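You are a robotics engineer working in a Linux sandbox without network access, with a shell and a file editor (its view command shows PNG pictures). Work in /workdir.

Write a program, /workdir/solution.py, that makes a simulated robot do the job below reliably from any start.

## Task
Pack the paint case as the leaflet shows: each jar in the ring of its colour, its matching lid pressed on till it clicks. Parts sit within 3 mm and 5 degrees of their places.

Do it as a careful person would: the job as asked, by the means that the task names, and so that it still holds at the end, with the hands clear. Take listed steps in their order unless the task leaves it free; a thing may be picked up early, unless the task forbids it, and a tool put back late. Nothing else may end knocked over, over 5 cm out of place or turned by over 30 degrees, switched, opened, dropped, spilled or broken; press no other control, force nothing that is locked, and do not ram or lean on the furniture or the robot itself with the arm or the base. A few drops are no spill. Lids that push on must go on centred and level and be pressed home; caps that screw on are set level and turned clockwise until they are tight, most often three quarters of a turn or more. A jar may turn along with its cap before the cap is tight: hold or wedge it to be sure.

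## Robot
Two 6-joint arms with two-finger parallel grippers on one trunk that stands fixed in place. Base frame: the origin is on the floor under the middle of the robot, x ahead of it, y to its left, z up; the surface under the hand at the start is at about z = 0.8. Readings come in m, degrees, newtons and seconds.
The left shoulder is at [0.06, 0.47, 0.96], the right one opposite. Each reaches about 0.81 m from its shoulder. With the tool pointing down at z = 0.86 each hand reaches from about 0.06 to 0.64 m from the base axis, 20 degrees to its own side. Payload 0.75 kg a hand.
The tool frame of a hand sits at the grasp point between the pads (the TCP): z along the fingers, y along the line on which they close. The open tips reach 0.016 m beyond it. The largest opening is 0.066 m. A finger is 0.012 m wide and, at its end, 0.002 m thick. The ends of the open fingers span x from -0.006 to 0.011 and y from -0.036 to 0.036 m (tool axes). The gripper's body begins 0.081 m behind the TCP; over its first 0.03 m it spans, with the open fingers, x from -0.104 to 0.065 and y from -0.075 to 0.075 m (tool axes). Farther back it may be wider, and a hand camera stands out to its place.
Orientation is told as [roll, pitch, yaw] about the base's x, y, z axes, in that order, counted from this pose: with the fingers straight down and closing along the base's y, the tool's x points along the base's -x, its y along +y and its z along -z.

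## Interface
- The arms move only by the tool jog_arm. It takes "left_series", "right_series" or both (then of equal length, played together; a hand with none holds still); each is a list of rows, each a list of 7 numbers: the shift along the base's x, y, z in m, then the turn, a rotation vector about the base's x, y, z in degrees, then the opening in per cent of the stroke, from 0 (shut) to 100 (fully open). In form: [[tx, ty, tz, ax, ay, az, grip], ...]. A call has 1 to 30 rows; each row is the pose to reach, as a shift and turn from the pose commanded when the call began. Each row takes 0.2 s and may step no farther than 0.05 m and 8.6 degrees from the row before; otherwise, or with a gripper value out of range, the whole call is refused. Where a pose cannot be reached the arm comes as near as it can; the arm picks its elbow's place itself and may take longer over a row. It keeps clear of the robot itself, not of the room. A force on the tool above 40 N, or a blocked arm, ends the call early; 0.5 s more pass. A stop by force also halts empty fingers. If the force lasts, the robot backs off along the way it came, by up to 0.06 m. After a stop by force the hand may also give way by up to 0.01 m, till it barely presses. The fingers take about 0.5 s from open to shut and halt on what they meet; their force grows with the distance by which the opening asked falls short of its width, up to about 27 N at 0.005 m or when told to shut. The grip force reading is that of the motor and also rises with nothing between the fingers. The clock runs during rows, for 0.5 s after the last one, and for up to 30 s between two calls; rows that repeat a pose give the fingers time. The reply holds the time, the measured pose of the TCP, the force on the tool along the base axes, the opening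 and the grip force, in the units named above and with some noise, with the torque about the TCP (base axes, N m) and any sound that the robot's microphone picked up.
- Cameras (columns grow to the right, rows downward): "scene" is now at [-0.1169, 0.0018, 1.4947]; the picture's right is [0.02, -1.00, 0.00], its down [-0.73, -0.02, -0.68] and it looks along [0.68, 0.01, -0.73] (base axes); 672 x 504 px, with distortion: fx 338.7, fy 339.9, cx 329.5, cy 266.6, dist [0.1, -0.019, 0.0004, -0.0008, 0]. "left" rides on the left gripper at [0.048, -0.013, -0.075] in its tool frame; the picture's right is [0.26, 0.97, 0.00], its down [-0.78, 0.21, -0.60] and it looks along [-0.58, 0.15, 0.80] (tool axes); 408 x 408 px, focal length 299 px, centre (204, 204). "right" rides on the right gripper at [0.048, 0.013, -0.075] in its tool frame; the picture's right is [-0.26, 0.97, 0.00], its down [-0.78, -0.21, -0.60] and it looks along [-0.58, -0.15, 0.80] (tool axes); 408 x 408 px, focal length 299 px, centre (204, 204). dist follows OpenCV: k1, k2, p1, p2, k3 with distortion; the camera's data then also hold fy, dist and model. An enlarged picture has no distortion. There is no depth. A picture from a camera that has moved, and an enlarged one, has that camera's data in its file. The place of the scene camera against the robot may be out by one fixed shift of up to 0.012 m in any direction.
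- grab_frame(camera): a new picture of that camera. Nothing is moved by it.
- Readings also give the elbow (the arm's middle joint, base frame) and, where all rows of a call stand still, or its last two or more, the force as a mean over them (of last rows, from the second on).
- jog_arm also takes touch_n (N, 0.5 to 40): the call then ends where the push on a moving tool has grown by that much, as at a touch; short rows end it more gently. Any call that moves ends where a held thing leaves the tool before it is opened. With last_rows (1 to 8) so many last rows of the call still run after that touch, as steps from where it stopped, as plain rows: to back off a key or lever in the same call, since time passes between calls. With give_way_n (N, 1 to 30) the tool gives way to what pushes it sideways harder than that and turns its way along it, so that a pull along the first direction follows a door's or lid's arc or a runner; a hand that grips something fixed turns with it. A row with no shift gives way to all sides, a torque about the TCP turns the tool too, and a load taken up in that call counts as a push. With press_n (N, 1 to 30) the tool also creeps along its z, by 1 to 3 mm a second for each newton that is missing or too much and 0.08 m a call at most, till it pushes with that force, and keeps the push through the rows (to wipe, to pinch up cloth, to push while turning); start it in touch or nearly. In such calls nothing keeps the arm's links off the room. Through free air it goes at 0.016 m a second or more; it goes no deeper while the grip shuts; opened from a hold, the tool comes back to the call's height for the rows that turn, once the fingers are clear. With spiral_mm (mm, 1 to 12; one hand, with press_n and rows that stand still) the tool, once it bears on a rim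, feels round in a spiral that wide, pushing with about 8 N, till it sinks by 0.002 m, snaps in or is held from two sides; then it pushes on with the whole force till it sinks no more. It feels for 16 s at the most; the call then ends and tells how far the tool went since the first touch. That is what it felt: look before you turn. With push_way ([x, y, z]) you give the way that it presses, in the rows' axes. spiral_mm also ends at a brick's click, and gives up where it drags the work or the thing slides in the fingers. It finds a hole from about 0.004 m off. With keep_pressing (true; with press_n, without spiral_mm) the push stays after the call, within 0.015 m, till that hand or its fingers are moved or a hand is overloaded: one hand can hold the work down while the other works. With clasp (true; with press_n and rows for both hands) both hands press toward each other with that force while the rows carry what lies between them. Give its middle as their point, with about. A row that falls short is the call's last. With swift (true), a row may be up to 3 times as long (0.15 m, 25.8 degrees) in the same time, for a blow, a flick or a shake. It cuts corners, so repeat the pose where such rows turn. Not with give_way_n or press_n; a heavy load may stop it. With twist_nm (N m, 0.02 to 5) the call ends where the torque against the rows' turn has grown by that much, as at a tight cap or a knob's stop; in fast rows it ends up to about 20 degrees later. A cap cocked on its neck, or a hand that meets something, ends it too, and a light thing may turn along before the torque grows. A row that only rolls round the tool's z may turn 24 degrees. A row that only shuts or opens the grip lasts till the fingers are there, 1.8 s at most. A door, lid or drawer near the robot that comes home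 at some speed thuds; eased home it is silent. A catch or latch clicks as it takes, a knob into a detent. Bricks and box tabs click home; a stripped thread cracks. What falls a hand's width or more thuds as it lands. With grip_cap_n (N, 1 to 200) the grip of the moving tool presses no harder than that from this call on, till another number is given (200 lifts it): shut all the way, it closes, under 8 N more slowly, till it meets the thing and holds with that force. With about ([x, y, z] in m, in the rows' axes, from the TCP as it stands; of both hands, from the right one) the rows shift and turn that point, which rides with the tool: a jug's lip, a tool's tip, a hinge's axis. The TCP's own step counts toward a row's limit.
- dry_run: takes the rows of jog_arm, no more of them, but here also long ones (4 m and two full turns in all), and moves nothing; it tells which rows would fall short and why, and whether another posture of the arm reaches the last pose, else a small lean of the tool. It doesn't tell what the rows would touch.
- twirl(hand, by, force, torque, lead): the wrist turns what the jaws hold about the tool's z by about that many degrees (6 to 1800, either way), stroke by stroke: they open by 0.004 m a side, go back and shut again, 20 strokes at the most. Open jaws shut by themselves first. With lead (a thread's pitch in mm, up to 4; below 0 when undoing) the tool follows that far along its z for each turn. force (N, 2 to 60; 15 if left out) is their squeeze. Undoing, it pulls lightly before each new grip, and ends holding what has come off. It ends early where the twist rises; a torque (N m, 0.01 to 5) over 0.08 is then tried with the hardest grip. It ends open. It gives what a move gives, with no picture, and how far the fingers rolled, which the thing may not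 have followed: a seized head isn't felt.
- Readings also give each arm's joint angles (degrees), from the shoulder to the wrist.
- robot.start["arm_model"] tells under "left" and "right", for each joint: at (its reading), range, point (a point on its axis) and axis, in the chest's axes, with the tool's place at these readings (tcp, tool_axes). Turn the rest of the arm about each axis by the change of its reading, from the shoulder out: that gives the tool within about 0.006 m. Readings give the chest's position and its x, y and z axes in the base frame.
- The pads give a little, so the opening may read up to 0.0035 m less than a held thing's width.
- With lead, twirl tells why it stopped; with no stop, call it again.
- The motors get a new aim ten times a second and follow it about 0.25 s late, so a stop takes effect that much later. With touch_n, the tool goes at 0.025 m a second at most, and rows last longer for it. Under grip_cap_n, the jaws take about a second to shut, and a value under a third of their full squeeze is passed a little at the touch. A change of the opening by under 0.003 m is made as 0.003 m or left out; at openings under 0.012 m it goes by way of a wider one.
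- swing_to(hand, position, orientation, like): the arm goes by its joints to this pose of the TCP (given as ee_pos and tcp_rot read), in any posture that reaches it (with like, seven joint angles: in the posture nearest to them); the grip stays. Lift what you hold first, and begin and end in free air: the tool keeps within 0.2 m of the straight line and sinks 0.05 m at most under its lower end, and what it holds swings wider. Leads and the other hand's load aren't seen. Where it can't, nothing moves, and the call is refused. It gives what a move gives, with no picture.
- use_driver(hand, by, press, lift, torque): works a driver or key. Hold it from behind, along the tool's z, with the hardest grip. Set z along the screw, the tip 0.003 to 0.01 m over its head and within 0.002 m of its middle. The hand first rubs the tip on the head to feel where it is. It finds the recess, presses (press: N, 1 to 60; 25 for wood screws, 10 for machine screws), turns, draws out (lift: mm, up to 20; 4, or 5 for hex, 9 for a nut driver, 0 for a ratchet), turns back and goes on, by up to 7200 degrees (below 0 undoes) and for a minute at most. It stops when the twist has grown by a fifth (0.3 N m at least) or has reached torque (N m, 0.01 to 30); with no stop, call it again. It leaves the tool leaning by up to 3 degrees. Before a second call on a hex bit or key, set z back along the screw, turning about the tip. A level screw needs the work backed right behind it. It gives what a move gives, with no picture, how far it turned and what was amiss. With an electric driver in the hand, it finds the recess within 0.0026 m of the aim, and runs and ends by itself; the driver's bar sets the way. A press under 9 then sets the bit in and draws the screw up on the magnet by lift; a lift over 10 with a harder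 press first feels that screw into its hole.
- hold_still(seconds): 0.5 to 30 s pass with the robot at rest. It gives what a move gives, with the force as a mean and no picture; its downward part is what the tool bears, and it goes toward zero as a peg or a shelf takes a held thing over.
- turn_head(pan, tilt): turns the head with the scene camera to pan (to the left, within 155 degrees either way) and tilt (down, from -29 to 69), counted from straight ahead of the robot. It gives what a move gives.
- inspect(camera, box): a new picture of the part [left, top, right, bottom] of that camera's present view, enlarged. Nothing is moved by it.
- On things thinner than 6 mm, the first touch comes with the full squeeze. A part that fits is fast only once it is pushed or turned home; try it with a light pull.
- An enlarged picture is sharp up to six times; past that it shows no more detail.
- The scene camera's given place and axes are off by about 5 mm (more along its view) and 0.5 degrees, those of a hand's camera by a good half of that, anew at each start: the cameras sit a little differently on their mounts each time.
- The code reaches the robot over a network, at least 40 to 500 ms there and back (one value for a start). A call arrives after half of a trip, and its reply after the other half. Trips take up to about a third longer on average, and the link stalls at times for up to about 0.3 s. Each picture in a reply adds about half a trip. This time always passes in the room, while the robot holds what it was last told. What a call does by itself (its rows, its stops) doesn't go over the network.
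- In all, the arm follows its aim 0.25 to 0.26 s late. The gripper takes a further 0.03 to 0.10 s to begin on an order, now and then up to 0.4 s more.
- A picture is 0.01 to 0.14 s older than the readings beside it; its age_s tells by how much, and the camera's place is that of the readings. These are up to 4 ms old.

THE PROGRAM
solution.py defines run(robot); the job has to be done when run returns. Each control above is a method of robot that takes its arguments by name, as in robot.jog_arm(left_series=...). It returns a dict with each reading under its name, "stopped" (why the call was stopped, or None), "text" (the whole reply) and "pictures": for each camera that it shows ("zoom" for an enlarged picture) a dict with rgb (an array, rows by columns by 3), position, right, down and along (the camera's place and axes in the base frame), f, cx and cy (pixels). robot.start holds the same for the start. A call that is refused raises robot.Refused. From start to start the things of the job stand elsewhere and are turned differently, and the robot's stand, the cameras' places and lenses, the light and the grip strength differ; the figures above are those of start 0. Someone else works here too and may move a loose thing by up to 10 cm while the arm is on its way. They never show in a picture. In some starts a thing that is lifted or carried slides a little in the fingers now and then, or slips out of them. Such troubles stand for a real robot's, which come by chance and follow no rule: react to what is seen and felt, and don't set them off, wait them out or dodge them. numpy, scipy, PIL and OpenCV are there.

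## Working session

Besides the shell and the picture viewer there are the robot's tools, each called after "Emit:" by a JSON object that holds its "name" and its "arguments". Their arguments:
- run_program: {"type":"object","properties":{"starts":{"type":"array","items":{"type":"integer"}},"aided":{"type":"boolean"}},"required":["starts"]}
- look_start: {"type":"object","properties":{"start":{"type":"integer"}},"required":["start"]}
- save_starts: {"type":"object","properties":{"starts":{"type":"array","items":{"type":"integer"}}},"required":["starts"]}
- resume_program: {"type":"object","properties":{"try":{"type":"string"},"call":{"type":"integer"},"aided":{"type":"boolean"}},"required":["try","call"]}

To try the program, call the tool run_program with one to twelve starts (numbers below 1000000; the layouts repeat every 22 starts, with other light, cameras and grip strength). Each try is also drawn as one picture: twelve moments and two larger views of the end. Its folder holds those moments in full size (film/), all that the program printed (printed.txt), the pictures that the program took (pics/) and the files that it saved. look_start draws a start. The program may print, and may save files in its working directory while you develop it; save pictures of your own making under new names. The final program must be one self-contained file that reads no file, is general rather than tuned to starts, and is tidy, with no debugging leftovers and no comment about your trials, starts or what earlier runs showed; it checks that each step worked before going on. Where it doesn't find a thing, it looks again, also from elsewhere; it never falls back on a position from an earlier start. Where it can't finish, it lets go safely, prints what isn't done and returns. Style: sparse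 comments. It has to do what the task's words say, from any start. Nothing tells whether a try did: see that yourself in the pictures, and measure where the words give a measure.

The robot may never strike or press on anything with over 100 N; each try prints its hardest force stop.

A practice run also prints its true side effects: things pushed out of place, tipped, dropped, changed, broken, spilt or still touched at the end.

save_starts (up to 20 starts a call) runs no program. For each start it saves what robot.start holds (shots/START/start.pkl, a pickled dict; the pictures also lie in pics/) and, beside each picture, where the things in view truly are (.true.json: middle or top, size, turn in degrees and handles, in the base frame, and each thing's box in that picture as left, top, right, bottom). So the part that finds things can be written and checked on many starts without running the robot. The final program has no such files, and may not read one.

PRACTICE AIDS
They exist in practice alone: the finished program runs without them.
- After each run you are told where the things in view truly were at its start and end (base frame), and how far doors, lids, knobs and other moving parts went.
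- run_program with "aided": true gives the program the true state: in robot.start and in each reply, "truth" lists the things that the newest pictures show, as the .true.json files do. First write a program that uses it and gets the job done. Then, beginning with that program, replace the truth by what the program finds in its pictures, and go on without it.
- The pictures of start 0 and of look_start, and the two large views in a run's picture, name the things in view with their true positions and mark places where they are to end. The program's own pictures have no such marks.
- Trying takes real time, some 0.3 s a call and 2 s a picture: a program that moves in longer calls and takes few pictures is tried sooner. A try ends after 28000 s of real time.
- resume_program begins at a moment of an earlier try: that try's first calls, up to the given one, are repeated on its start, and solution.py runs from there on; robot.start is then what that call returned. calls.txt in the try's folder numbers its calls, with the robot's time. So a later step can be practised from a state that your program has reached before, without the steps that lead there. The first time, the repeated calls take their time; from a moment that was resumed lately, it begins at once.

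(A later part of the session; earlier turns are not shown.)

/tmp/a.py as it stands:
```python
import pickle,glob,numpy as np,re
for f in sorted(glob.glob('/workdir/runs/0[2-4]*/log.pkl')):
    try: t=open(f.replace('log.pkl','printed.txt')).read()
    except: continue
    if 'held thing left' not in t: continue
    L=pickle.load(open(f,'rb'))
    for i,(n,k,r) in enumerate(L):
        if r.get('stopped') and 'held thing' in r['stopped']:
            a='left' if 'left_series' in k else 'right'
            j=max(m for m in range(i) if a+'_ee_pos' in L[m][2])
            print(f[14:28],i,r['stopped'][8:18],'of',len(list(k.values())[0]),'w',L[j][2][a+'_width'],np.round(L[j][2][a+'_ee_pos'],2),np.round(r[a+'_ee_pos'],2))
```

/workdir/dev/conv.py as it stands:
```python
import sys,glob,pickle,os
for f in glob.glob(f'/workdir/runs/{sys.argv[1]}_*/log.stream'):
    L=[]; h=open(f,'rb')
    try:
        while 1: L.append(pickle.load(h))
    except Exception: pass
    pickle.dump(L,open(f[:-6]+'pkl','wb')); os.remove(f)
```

Emit:
{"name": "run_program", "arguments": {"starts": [2023,2026,2028,2031,2032,2003], "aided": true}}

```text
start 2023: the program ran to its end; ended at 683 s after 430 calls; force stops 0; side effects: none; picture: runs/047_start2023/film.png
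truly, at the start (base frame, m): beech paint case middle [0.396, 0.06, 0.817], turned -89.0 degrees; white pigment jar middle [0.366, 0.313, 0.831], turned -95.0 degrees; yellow pigment jar middle [0.439, 0.36, 0.831], turned -25.0 degrees; red pigment jar middle [0.455, 0.495, 0.831], turned -44.0 degrees; green pigment jar middle [0.42, 0.288, 0.831], turned -86.0 degrees; blue pigment jar middle [0.393, 0.53, 0.831], turned 77.0 degrees; black pigment jar middle [0.444, 0.416, 0.831], turned -176.0 degrees; pale divider middle [0.392, -0.241, 0.828], turned -88.0 degrees; dark divider middle [0.442, -0.24, 0.828], turned -88.0 degrees; teal stone muller middle [0.39, -0.367, 0.844], turned 86.0 degrees; brown binder bottle middle [0.328, -0.213, 0.851], turned -31.0 degrees; white mixing cup middle [0.315, -0.364, 0.836], turned -88.0 degrees; pink brush soap middle [0.248, -0.348, 0.834], turned -87.0 degrees; white jar lid middle [0.327, 0.554, 0.812], turned 100.0 degrees; yellow jar lid middle [0.299, 0.366, 0.814], turned -102.0 degrees; red jar lid middle [0.356, 0.257, 0.814], turned -89.0 degrees
truly, at the end (base frame, m): beech paint case middle [0.396, 0.06, 0.817], turned -89.0 degrees; white pigment jar middle [0.366, 0.313, 0.831], turned -95.0 degrees; yellow pigment jar middle [0.428, 0.123, 0.832], turned -27.0 degrees; red pigment jar middle [0.427, 0.065, 0.832], turned -105.0 degrees; green pigment jar middle [0.42, 0.288, 0.831], turned -86.0 degrees; blue pigment jar middle [0.363, 0.122, 0.832], turned 17.0 degrees; black pigment jar middle [0.364, 0.064, 0.832], turned 143.0 degrees; pale divider middle [0.392, -0.241, 0.828], turned -88.0 degrees; dark divider middle [0.442, -0.24, 0.828], turned -88.0 degrees; teal stone muller middle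 [0.39, -0.367, 0.844], turned 86.0 degrees; brown binder bottle middle [0.328, -0.213, 0.851], turned -31.0 degrees; white mixing cup middle [0.315, -0.364, 0.836], turned -88.0 degrees; pink brush soap middle [0.248, -0.348, 0.834], turned -87.0 degrees; white jar lid middle [0.327, 0.554, 0.812], turned 100.0 degrees; yellow jar lid middle [0.428, 0.123, 0.852], turned -165.0 degrees; red jar lid middle [0.427, 0.065, 0.852], turned -32.0 degrees
dropped red lid 52
dropped yellow lid 58
dropped black lid 60
the blue lid is not where it was
The case is packed.
END calls 430 t=860 clock=683 309396

start 2026: the program ran to its end; ended at 1669 s after 757 calls; force stops 0; side effects: pc lid5 on the floor; picture: runs/047_start2026/film.png
truly, at the start (base frame, m): beech paint case middle [0.356, -0.051, 0.817], turned -101.0 degrees; white pigment jar middle [0.37, 0.334, 0.831], turned -90.0 degrees; yellow pigment jar middle [0.469, 0.249, 0.831], turned 169.0 degrees; red pigment jar middle [0.46, 0.401, 0.831], turned 55.0 degrees; green pigment jar middle [0.471, 0.189, 0.831], turned -150.0 degrees; blue pigment jar middle [0.37, 0.406, 0.831], turned -90.0 degrees; black pigment jar middle [0.44, 0.334, 0.831], turned -90.0 degrees; pale divider middle [0.422, -0.348, 0.828], turned -91.0 degrees; dark divider middle [0.472, -0.349, 0.828], turned -91.0 degrees; teal stone muller middle [0.372, -0.454, 0.844], turned -49.0 degrees; brown binder bottle middle [0.368, -0.264, 0.851], turned -91.0 degrees; white mixing cup middle [0.237, -0.311, 0.822], turned -101.0 degrees; pink brush soap middle [0.294, -0.466, 0.837], turned 36.0 degrees; white jar lid middle [0.296, 0.446, 0.814], turned 162.0 degrees; yellow jar lid middle [0.3, 0.262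, 0.814], turned -90.0 degrees; red jar lid middle [0.37, 0.19, 0.814], turned -90.0 degrees
truly, at the end (base frame, m): beech paint case middle [0.356, -0.051, 0.817], turned -101.0 degrees; white pigment jar middle [0.371, 0.333, 0.831], turned -90.0 degrees; yellow pigment jar middle [0.398, 0.005, 0.832], turned 145.0 degrees; red pigment jar middle [0.46, 0.401, 0.831], turned 56.0 degrees; green pigment jar middle [0.347, 0.074, 0.832], turned 170.0 degrees; blue pigment jar middle [0.336, 0.016, 0.832], turned -139.0 degrees; black pigment jar middle [0.326, -0.042, 0.832], turned -131.0 degrees; pale divider middle [0.422, -0.348, 0.828], turned -91.0 degrees; dark divider middle [0.472, -0.349, 0.828], turned -91.0 degrees; teal stone muller middle [0.372, -0.454, 0.844], turned -49.0 degrees; brown binder bottle middle [0.368, -0.264, 0.851], turned -91.0 degrees; white mixing cup middle [0.237, -0.311, 0.822], turned -101.0 degrees; pink brush soap middle [0.294, -0.466, 0.837], turned 36.0 degrees; white jar lid middle [0.296, 0.445, 0.814], turned 162.0 degrees; yellow jar lid middle [0.398, 0.005, 0.852], turned -6.0 degrees; red jar lid middle [0.366, 0.182, 0.814], turned -93.0 degrees
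dropped yellow lid 62
dropped blue lid 59
dropped black lid 59
the black lid was not found
the black lid was not found
the black lid was not found
dropped green lid 52
the black lid was not found
the black lid was not found
the black lid was not found
the black lid was not found
the black lid was not found
the black lid was not found
the black lid was not found
the black lid was not found
Not done: black lid
END calls 757 t=1731 clock=1669 309072

start 2028: the program ran to its end; ended at 814 s after 512 calls; force stops 0; side effects: none; picture: runs/047_start2028/film.png
truly, at the start (base frame, m): beech paint case middle [0.516, -0.08, 0.817], turned -90.0 degrees; white pigment jar middle [0.535, 0.335, 0.831], turned -91.0 degrees; yellow pigment jar middle [0.603, 0.261, 0.831], turned -91.0 degrees; red pigment jar middle [0.607, 0.405, 0.831], turned -91.0 degrees; green pigment jar middle [0.629, 0.19, 0.831], turned 133.0 degrees; blue pigment jar middle [0.537, 0.407, 0.831], turned -91.0 degrees; black pigment jar middle [0.632, 0.325, 0.831], turned -22.0 degrees; pale divider middle [0.569, -0.356, 0.828], turned -90.0 degrees; dark divider middle [0.619, -0.356, 0.828], turned -90.0 degrees; teal stone muller middle [0.45, -0.405, 0.844], turned 137.0 degrees; brown binder bottle middle [0.489, -0.306, 0.851], turned -90.0 degrees; white mixing cup middle [0.401, -0.52, 0.828], turned -103.0 degrees; pink brush soap middle [0.525, -0.39, 0.837], turned -148.0 degrees; white jar lid middle [0.43, 0.406, 0.813], turned 166.0 degrees; yellow jar lid middle [0.463, 0.265, 0.814], turned -91.0 degrees; red jar lid middle [0.531, 0.191, 0.814], turned -91.0 degrees
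truly, at the end (base frame, m): beech paint case middle [0.516, -0.08, 0.817], turned -90.0 degrees; white pigment jar middle [0.548, 0.041, 0.832], turned -101.0 degrees; yellow pigment jar middle [0.548, -0.018, 0.832], turned -143.0 degrees; red pigment jar middle [0.607, 0.405, 0.831], turned -91.0 degrees; green pigment jar middle [0.484, 0.04, 0.832], turned 113.0 degrees; blue pigment jar middle [0.537, 0.407, 0.831], turned -91.0 degrees; black pigment jar middle [0.484, -0.075, 0.832], turned -91.0 degrees; pale divider middle [0.569, -0.356, 0.828], turned -90.0 degrees; dark divider middle [0.619, -0.356, 0.828], turned -90.0 degrees; teal stone muller middle [0.45, -0.405, 0.844], turned 137.0 degrees; brown binder bottle middle [0.489, -0.306, 0.851], turned -90.0 degrees; white mixing cup middle [0.401, -0.52, 0.828], turned -103.0 degrees; pink brush soap middle [0.525, -0.39, 0.837], turned -148.0 degrees; white jar lid middle [0.548, 0.041, 0.852], turned 125.0 degrees; yellow jar lid middle [0.548, -0.018, 0.852], turned -132.0 degrees; red jar lid middle [0.531, 0.191, 0.814], turned -91.0 degrees
dropped yellow lid 68
dropped white lid 104
the green lid is not where it was
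dropped green lid 79
dropped black lid 59
The case is packed.
END calls 512 t=1009 clock=814 297196

start 2031: the program ran to its end; ended at 1532 s after 762 calls; force stops 0; side effects: none; picture: runs/047_start2031/film.png
truly, at the start (base frame, m): beech paint case middle [0.409, 0.054, 0.817], turned -82.0 degrees; white pigment jar middle [0.37, 0.434, 0.831], turned -90.0 degrees; yellow pigment jar middle [0.471, 0.354, 0.831], turned 161.0 degrees; red pigment jar middle [0.431, 0.522, 0.831], turned -128.0 degrees; green pigment jar middle [0.513, 0.277, 0.818], turned 94.0 degrees; blue pigment jar middle [0.337, 0.526, 0.831], turned -68.0 degrees; black pigment jar middle [0.466, 0.414, 0.831], turned 8.0 degrees; pale divider middle [0.4, -0.225, 0.828], turned -90.0 degrees; dark divider middle [0.45, -0.225, 0.828], turned -90.0 degrees; teal stone muller middle [0.388, -0.4, 0.841], turned -124.0 degrees; brown binder bottle middle [0.351, -0.176, 0.851], turned -1.0 degrees; white mixing cup middle [0.282, -0.355, 0.836], turned -109.0 degrees; pink brush soap middle [0.288, -0.249, 0.837], turned 142.0 degrees; white jar lid middle [0.267, 0.538, 0.812], turned 76.0 degrees; yellow jar lid middle [0.3, 0.362, 0.814], turned -90.0 degrees; red jar lid middle [0.37, 0.29, 0.814], turned -90.0 degrees
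truly, at the end (base frame, m): beech paint case middle [0.409, 0.054, 0.817], turned -82.0 degrees; white pigment jar middle [0.423, 0.177, 0.832], turned -122.0 degrees; yellow pigment jar middle [0.431, 0.121, 0.832], turned 84.0 degrees; red pigment jar middle [0.44, 0.064, 0.832], turned 174.0 degrees; green pigment jar middle [0.513, 0.277, 0.818], turned 94.0 degrees; blue pigment jar middle [0.337, 0.526, 0.831], turned -68.0 degrees; black pigment jar middle [0.376, 0.054, 0.832], turned -36.0 degrees; pale divider middle [0.4, -0.225, 0.828], turned -90.0 degrees; dark divider middle [0.45, -0.225, 0.828], turned -90.0 degrees; teal stone muller middle [0.388, -0.4, 0.841], turned -124.0 degrees; brown binder bottle middle [0.351, -0.176, 0.851], turned -1.0 degrees; white mixing cup middle [0.282, -0.355, 0.836], turned -109.0 degrees; pink brush soap middle [0.288, -0.249, 0.837], turned 142.0 degrees; white jar lid middle [0.423, 0.177, 0.852], turned 41.0 degrees; yellow jar lid middle [0.431, 0.121, 0.852], turned 175.0 degrees; green jar lid middle [0.37, 0.362, 0.814], turned -90.0 degrees
dropped red lid 50
the red lid was not found
the red lid was not found
the red lid was not found
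dropped white lid 86
dropped yellow lid 68
the red lid was not found
the red lid was not found
the red lid was not found
the red lid was not found
the red lid was not found
the red lid was not found
the red lid was not found
the red lid was not found
Not done: red lid
END calls 762 t=1545 clock=1532 318936

start 2032: the program ran to its end; ended at 1234 s after 666 calls; force stops 0; side effects: none; picture: runs/047_start2032/film.png
truly, at the start (base frame, m): beech paint case middle [0.38, 0.01, 0.817], turned -90.0 degrees; white pigment jar middle [0.357, 0.364, 0.831], turned 26.0 degrees; yellow pigment jar middle [0.44, 0.312, 0.831], turned -90.0 degrees; red pigment jar middle [0.427, 0.456, 0.831], turned -89.0 degrees; green pigment jar middle [0.445, 0.206, 0.831], turned -70.0 degrees; blue pigment jar middle [0.37, 0.456, 0.831], turned -90.0 degrees; black pigment jar middle [0.427, 0.399, 0.831], turned -92.0 degrees; pale divider middle [0.388, -0.262, 0.828], turned -86.0 degrees; dark divider middle [0.438, -0.259, 0.828], turned -86.0 degrees; teal stone muller middle [0.458, -0.401, 0.844], turned 155.0 degrees; brown binder bottle middle [0.321, -0.235, 0.851], turned 92.0 degrees; white mixing cup middle [0.276, -0.381, 0.836], turned 82.0 degrees; pink brush soap middle [0.311, -0.303, 0.837], turned -86.0 degrees; white jar lid middle [0.306, 0.482, 0.814], turned -165.0 degrees; yellow jar lid middle [0.3, 0.312, 0.814], turned -90.0 degrees; red jar lid middle [0.376, 0.222, 0.814], turned -167.0 degrees
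truly, at the end (base frame, m): beech paint case middle [0.38, 0.009, 0.817], turned -90.0 degrees; white pigment jar middle [0.411, 0.13, 0.832], turned 12.0 degrees; yellow pigment jar middle [0.411, 0.071, 0.832], turned -120.0 degrees; red pigment jar middle [0.427, 0.456, 0.831], turned -89.0 degrees; green pigment jar middle [0.347, 0.13, 0.832], turned -80.0 degrees; blue pigment jar middle [0.37, 0.456, 0.831], turned -90.0 degrees; black pigment jar middle [0.347, 0.013, 0.832], turned -142.0 degrees; pale divider middle [0.388, -0.262, 0.828], turned -86.0 degrees; dark divider middle [0.438, -0.259, 0.828], turned -86.0 degrees; teal stone muller middle [0.458, -0.401, 0.844], turned 155.0 degrees; brown binder bottle middle [0.321, -0.235, 0.851], turned 92.0 degrees; white mixing cup middle [0.276, -0.381, 0.836], turned 82.0 degrees; pink brush soap middle [0.311, -0.303, 0.837], turned -86.0 degrees; white jar lid middle [0.411, 0.13, 0.852], turned -96.0 degrees; yellow jar lid middle [0.411, 0.071, 0.852], turned -133.0 degrees; red jar lid middle [0.388, 0.231, 0.814], turned -167.0 degrees
dropped black lid 49
dropped yellow lid 52
the yellow lid is not where it was
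the yellow lid is not where it was
something is in the way of the fingers at the yellow lid
dropped white lid 67
dropped green lid 61
the green lid is not where it was
the green lid is not where it was
the green lid has to be taken in another way
something is in the way of the fingers at the green lid
the green lid is not where it was
The case is packed.
END calls 666 t=1367 clock=1234 308408

start 2003: the program ran to its end; ended at 888 s after 437 calls; force stops 0; side effects: none; picture: runs/047_start2003/film.png
truly, at the start (base frame, m): beech paint case middle [0.421, 0.057, 0.817], turned -94.0 degrees; white pigment jar middle [0.411, 0.435, 0.831], turned -87.0 degrees; yellow pigment jar middle [0.503, 0.333, 0.831], turned -81.0 degrees; red pigment jar middle [0.506, 0.522, 0.831], turned -4.0 degrees; green pigment jar middle [0.54, 0.268, 0.827], turned 81.0 degrees; blue pigment jar middle [0.407, 0.507, 0.831], turned -87.0 degrees; black pigment jar middle [0.475, 0.418, 0.831], turned 8.0 degrees; pale divider middle [0.45, -0.225, 0.828], turned -90.0 degrees; dark divider middle [0.5, -0.225, 0.828], turned -90.0 degrees; teal stone muller middle [0.509, -0.402, 0.84], turned -107.0 degrees; brown binder bottle middle [0.328, -0.218, 0.851], turned -86.0 degrees; white mixing cup middle [0.351, -0.356, 0.836], turned 56.0 degrees; pink brush soap middle [0.385, -0.243, 0.837], turned 1.0 degrees; white jar lid middle [0.316, 0.504, 0.814], turned 3.0 degrees; yellow jar lid middle [0.345, 0.359, 0.814], turned -87.0 degrees; red jar lid middle [0.418, 0.291, 0.814], turned -87.0 degrees
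truly, at the end (base frame, m): beech paint case middle [0.421, 0.057, 0.817], turned -94.0 degrees; white pigment jar middle [0.411, 0.435, 0.831], turned -87.0 degrees; yellow pigment jar middle [0.456, 0.117, 0.832], turned -105.0 degrees; red pigment jar middle [0.506, 0.522, 0.831], turned -4.0 degrees; green pigment jar middle [0.397, 0.179, 0.832], turned 12.0 degrees; blue pigment jar middle [0.393, 0.122, 0.832], turned -131.0 degrees; black pigment jar middle [0.389, 0.063, 0.832], turned -37.0 degrees; pale divider middle [0.45, -0.225, 0.828], turned -90.0 degrees; dark divider middle [0.5, -0.225, 0.828], turned -90.0 degrees; teal stone muller middle [0.509, -0.402, 0.84], turned -107.0 degrees; brown binder bottle middle [0.328, -0.218, 0.851], turned -86.0 degrees; white mixing cup middle [0.351, -0.356, 0.836], turned 56.0 degrees; pink brush soap middle [0.385, -0.243, 0.837], turned 1.0 degrees; white jar lid middle [0.316, 0.504, 0.814], turned 3.0 degrees; yellow jar lid middle [0.456, 0.117, 0.852], turned -121.0 degrees; red jar lid middle [0.418, 0.289, 0.814], turned -88.0 degrees
dropped blue lid 46
dropped green lid 54
dropped black lid 81
dropped yellow lid 57
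The case is packed.
END calls 437 t=1029 clock=888 312740
```

```bash
cd /workdir && python3 dev/conv.py 047; grep -v -E "peck|ready|press |sunk|placed|swing" runs/047_start2031/log.txt | awk '/dropped red/{p=1} p' | cut -c1-150 | head -30; ls runs/047_start2031/film; grep -c "tilt 1[5-8][0-9] stops" runs/047*/log.txt; grep -h meeting runs/047*/log.txt | cut -c1-190
```

```text
dropped red lid 50
  search s red lid [(0.16, 50, (478, 564)), (0.09, 130, (479, 573)), (0.08, 50, (461, 564))]
 TRUE red lid [0.565, 0.383, 0.819] 90 139
  search s red lid [(0.16, 50, (478, 564)), (0.09, 130, (479, 573)), (0.08, 50, (461, 564))]
 TRUE red lid [0.565, 0.383, 0.819] 90 139
  search l red lid [(-0.07, 90, (435, 467)), (-0.08, 90, (424, 474)), (-0.08, 52, (433, 495))]
 TRUE red lid [0.565, 0.383, 0.819] 90 139
  search l red lid []
 TRUE red lid [0.565, 0.383, 0.819] 90 139
  search l red lid []
 TRUE red lid [0.565, 0.383, 0.819] 90 139
  search l red lid [(-0.11, 48, (468, 523)), (-0.12, 124, (489, 617)), (-0.13, 123, (482, 524))]
 TRUE red lid [0.565, 0.383, 0.819] 90 139
  search l red lid [(-0.0, 0, (489, 148)), (-0.02, 20, (483, 147)), (-0.05, 161, (482, 142))]
 TRUE red lid [0.565, 0.383, 0.819] 90 139
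  search l red lid [(-0.22, 22, (640, -237)), (-0.23, 48, (629, -233)), (-0.23, 48, (626, -231))]
 TRUE red lid [0.565, 0.383, 0.819] 90 139
  search l red lid [(0.24, 86, (468, 582)), (0.2, 94, (479, 576)), (0.2, 94, (479, 575))]
 TRUE red lid [0.565, 0.383, 0.819] 90 139
  search r red lid [(-0.42, 20, (622, -491)), (-0.42, 20, (621, -492)), (-0.42, 0, (634, -497))]
 TRUE red lid [0.565, 0.383, 0.819] 90 139
  search l red lid [(-0.05, 84, (436, 586)), (-0.06, 90, (413, 583)), (-0.09, 96, (438, 598))]
 TRUE red lid [0.565, 0.383, 0.819] 90 139
  search r red lid []
 TRUE red lid [0.565, 0.383, 0.819] 90 139
  search r red lid []
 TRUE red lid [0.565, 0.383, 0.819] 90 139
  search r red lid [(0.01, 27, (620, -425)), (-0.05, 52, (608, -428)), (-0.1, 153, (625, -423))]
 TRUE red lid [0.565, 0.383, 0.819] 90 139
the red lid was not found
00_0s.png
01_71s.png
02_125s.png
03_177s.png
04_255s.png
05_363s.png
06_517s.png
07_724s.png
08_996s.png
09_1171s.png
10_1370s.png
11_1532s.png
runs/047_start2003/log.txt:2
runs/047_start2023/log.txt:0
runs/047_start2026/log.txt:1
runs/047_start2028/log.txt:2
runs/047_start2031/log.txt:1
runs/047_start2032/log.txt:3
  [234] meeting green lid left at [ 0.4  -0.05  1.03] up [-0.23 -0.88 -0.42] long [ 0.89 -0.02 -0.45] giver z [-0.22 -0.87 -0.43] taker z [-0.13  0.94 -0.3 ] pinch [0.  0.  9.5]
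  [326] meeting black lid left at [0.4  0.05 1.03] up [-0.45 -0.78 -0.42] long [ 0.86 -0.25 -0.45] giver z [-0.44 -0.79 -0.43] taker z [ 0.19  0.97 -0.18] pinch [-0.  0.  8.]
  [245] meeting yellow lid left at [ 0.4  -0.05  1.03] up [ 0.45 -0.78  0.42] long [ 0.21 -0.37 -0.91] giver z [ 0.37 -0.64 -0.68] taker z [-0.45  0.78 -0.42] pinch [0. 0. 8.]
  [231] meeting blue lid left at [ 0.32 -0.05  1.03] up [ 0.78 -0.45 -0.42] long [-0.62 -0.64 -0.45] giver z [ 0.78 -0.46 -0.43] taker z [-0.64  0.74 -0.18] pinch [0. 0. 8.]
  [209] meeting yellow lid left at [0.46 0.05 1.03] up [ 0.   -0.91 -0.42] long [1. 0. 0.] giver z [ 0.   -0.9  -0.43] taker z [-0.    0.97 -0.26] pinch [-0.  0.  8.]
  [397] meeting green lid left at [0.46 0.05 1.03] up [-0.45 -0.78 -0.42] long [ 0.86 -0.25 -0.45] giver z [-0.06 -0.83 -0.56] taker z [ 0.19  0.97 -0.18] pinch [-0.  0.  8.]
  [308] meeting white lid left at [ 0.4  -0.05  1.03] up [-0.23 -0.88 -0.42] long [ 0.89 -0.02 -0.45] giver z [-0.21 -0.87 -0.44] taker z [-0.13  0.94 -0.3 ] pinch [0.  0.  9.5]
  [165] meeting black lid left at [ 0.32 -0.05  1.03] up [ 0.23 -0.88 -0.42] long [0.89 0.02 0.45] giver z [-0.18 -0.79 -0.59] taker z [ 0.07  0.98 -0.18] pinch [-0.  0.  8.]
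  [323] meeting yellow lid left at [0.4  0.05 1.03] up [ 0.23 -0.88  0.42] long [0.39 0.48 0.78] giver z [-0.26 -0.8  -0.55] taker z [ 0.15  0.81 -0.57] pinch [0. 0. 8.]
  [416] meeting white lid left at [0.4  0.05 1.03] up [-0.45 -0.78 -0.42] long [ 0.86 -0.25 -0.45] giver z [-0.43 -0.8  -0.42] taker z [ 0.19  0.97 -0.18] pinch [-0.  0.  8.]
  [618] meeting green lid left at [ 0.32 -0.05  1.03] up [ 0.23 -0.88 -0.42] long [0.89 0.02 0.45] giver z [ 0.   -0.82 -0.57] taker z [ 0.07  0.98 -0.18] pinch [-0.  0.  8.]
```

View /workdir/runs/047_start2031/film.png

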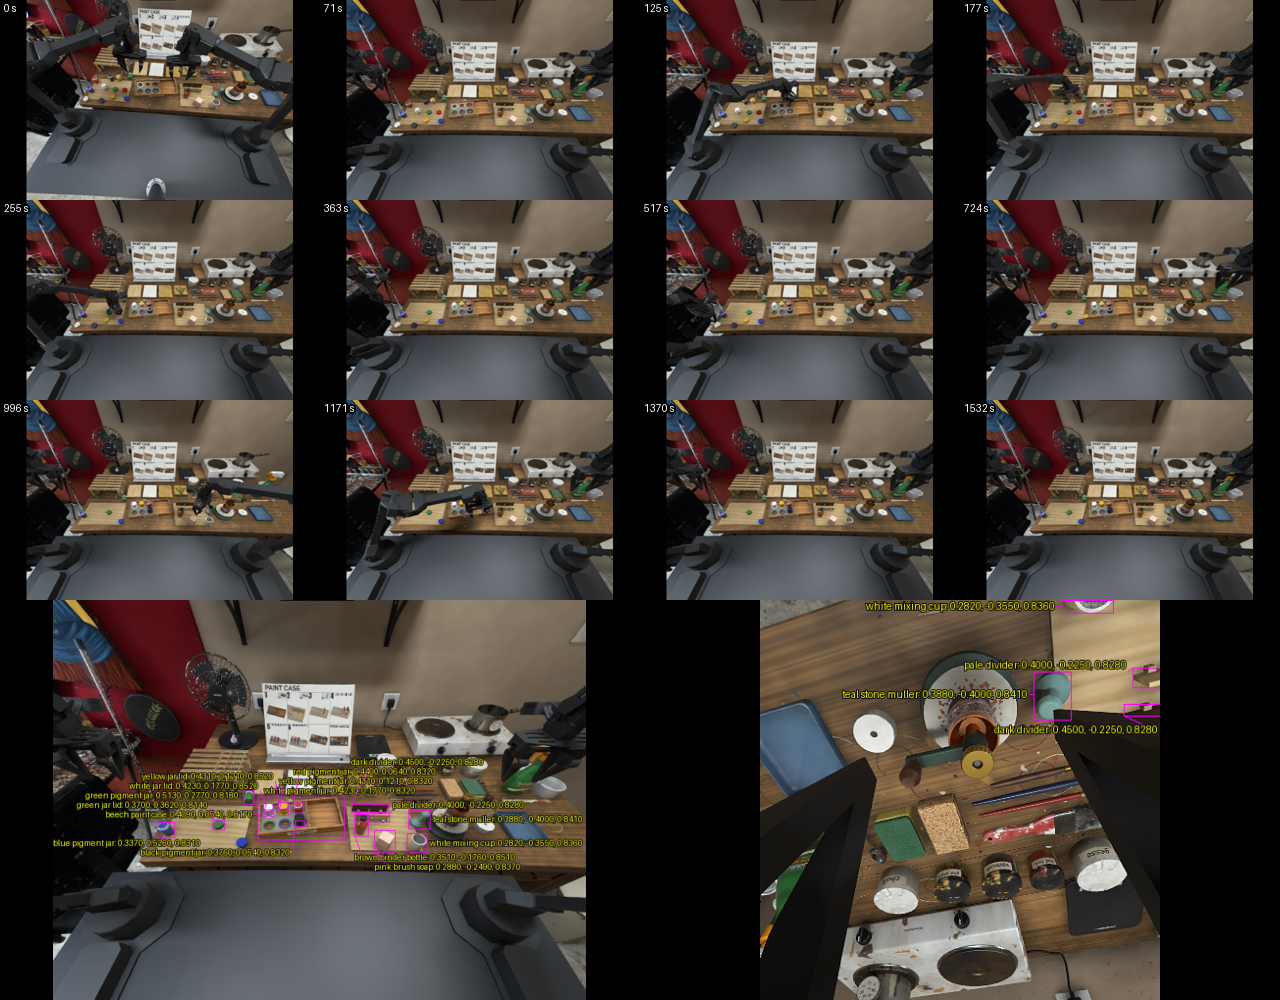

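```bash
cd /workdir && cat build.sh && wc -l src/* && ls dev | head -100 && cat dev/flat3.py
```

```text
#!/bin/bash
# ./build.sh            -> dev/lib.py only;  ./build.sh final -> clean solution.py;  ./build.sh a.py b.py -> solution.py with dev hooks
cd /workdir; cat src/[a-z]_*.py > dev/lib.py
if [ "$1" = final ]; then grep -v -E "^\s+(trace|trace_search|note)\(self, " dev/lib.py > solution.py; elif [ -n "$1" ]; then (cd dev; cat lib.py hook.py "$@") > solution.py; fi
   129 src/a_geom.py
   188 src/b_shapes.py
   158 src/c_models.py
   314 src/d_vision.py
    91 src/e_belief.py
   167 src/f_arm.py
    99 src/g_find.py
   183 src/h_plan.py
   377 src/i_cell.py
   647 src/j_job.py
  2353 total
at.py
base0.py
bias.py
colours.pkl
conv.py
dbg.py
drop.py
drop2.py
ds.py
ed.py
endpic.py
final_off.py
flat.py
flat2.py
flat3.py
flip.py
fr.py
held
hook.py
kin0.py
lg.sh
lib.py
meas1.py
meas2.py
meas3.py
meas4.py
meas5.py
mem.py
mont.py
mos0.py
mp.py
opt.py
pan
rd.py
refine.py
replay.py
rp.sh
sh.py
slips.py
snaps.py
survey.py
t1.py
t10.py
t11.py
t12.py
t13.py
t14.py
t15.py
t16.py
t17.py
t18.py
t2.py
t20.py
t21.py
t22.py
t23.py
t24.py
t25.py
t26.py
t27.py
t28.py
t29.py
t3.py
t30.py
t31.py
t32.py
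t33.py
t34.py
t35.py
t36.py
t37.py
t38.py
t39.py
t4.py
t40.py
t41.py
t42.py
t43.py
t44.py
t45.py
t46.py
t47.py
t48.py
t49.py
t5.py
t50.py
t51.py
t52.py
t53.py
t54.py
t55.py
t56.py
t57.py
t58.py
t59.py
t6.py
t60.py
t61.py
t7.py
VERB[0]=1; SAVE[0]=0
del STEPS[2:]
class Enough(BaseException): pass
_deliver = Packer.deliver; DROPPED = {}
def snapshot(P, pic, thing, tag):
    who = lambda h: None if h is None else h.name
    pickle.dump(dict(P=P.belief.P, values=[p.value for p in P.belief.parts], arms=[(a.q, a.width) for a in P.arms],
        things={n: (t.known, who(t.holder), t.checked, t.last, t.home, t.fast) for n, t in P.things.items()}, gains={who(k): v for k, v in P.gains.items()},
        map=P.map.shots, first=FIRST[0], pic=pic.shots if pic.arm else None, arm=who(pic.arm), name=thing.name, hints=thing.hints, refuted=thing.refuted, truth=P.robot.truth[thing.name], start=P.robot.start, overview=P.overview), open(f'snap_{tag}.bin', 'wb'))
FIRST = []
_ts = Packer.take_stock
def take_stock(self, anew=True):
    FIRST.append(FIRST[0] if FIRST else self.map.shots); _ts(self, anew)
Packer.take_stock = take_stock
RNG = []
def deliver(self, arm):
    thing = arm.load
    if not RNG: RNG.append(np.random.default_rng(SEED + int(abs(self.robot.start['left_ee_pos'][0]) * 1e4) + int(self.robot.truth['case']['centre'][0] * 1e3))); RNG.append('dark divider' if RNG[0].random() < DARK else 'pale divider')
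    rng, victim = RNG
    if thing.name == victim and not DROPPED:
        DROPPED[0] = self.robot.n
        way = (self.goal(thing) - thing.pose)[:3, 3] * [1, 1, 0]
        T = shifted(arm.pose, way * rng.uniform(0, .3) + [rng.uniform(-.012, .012), 0, rng.uniform(0.0, .05)])
        T[:3, :3] = rot(rng.normal(0, 4, 3) * DEG) @ rot(thing.pose[:3, 0] * rng.choice([-1, 1]) * rng.uniform(6, 14) * DEG) @ T[:3, :3]
        self.travel(arm, T); arm.squeeze(.03); self.robot.hold_still(seconds=1)
        arm.load = None; self.lose(thing)
        raise Lost('dropped')
    _deliver(self, arm)
Packer.deliver = deliver
_search = Packer.search
def search(self, pic, thing):
    if DROPPED and thing.name == RNG[1]:
        t = self.robot.truth[thing.name]; print(' TRUE', thing.name, t['centre'], t['yaw'], t['tilt'], t['foot_top_z'], t['call'])
        snapshot(self, pic, thing, self.robot.n)
    r = _search(self, pic, thing)
    if DROPPED and r: print(' GOT', carry(thing.pose, thing.shape.middle) * 1e3, round(heading(thing.pose[:, 0]) / DEG), round(tilt(thing.pose) / DEG))
    return r
Packer.search = search
_adv = Packer.advance
def advance(self, thing):
    if self.robot.n > (DROPPED[0] + 120 if DROPPED else 130) or DROPPED and thing.name != RNG[1]: raise Enough
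    _adv(self, thing)
Packer.advance = advance
SEED, DARK = 0, .35
_work = Packer.work
def work(self):
    try: _work(self)
    except Enough: print('ENOUGH')
Packer.work = work
```

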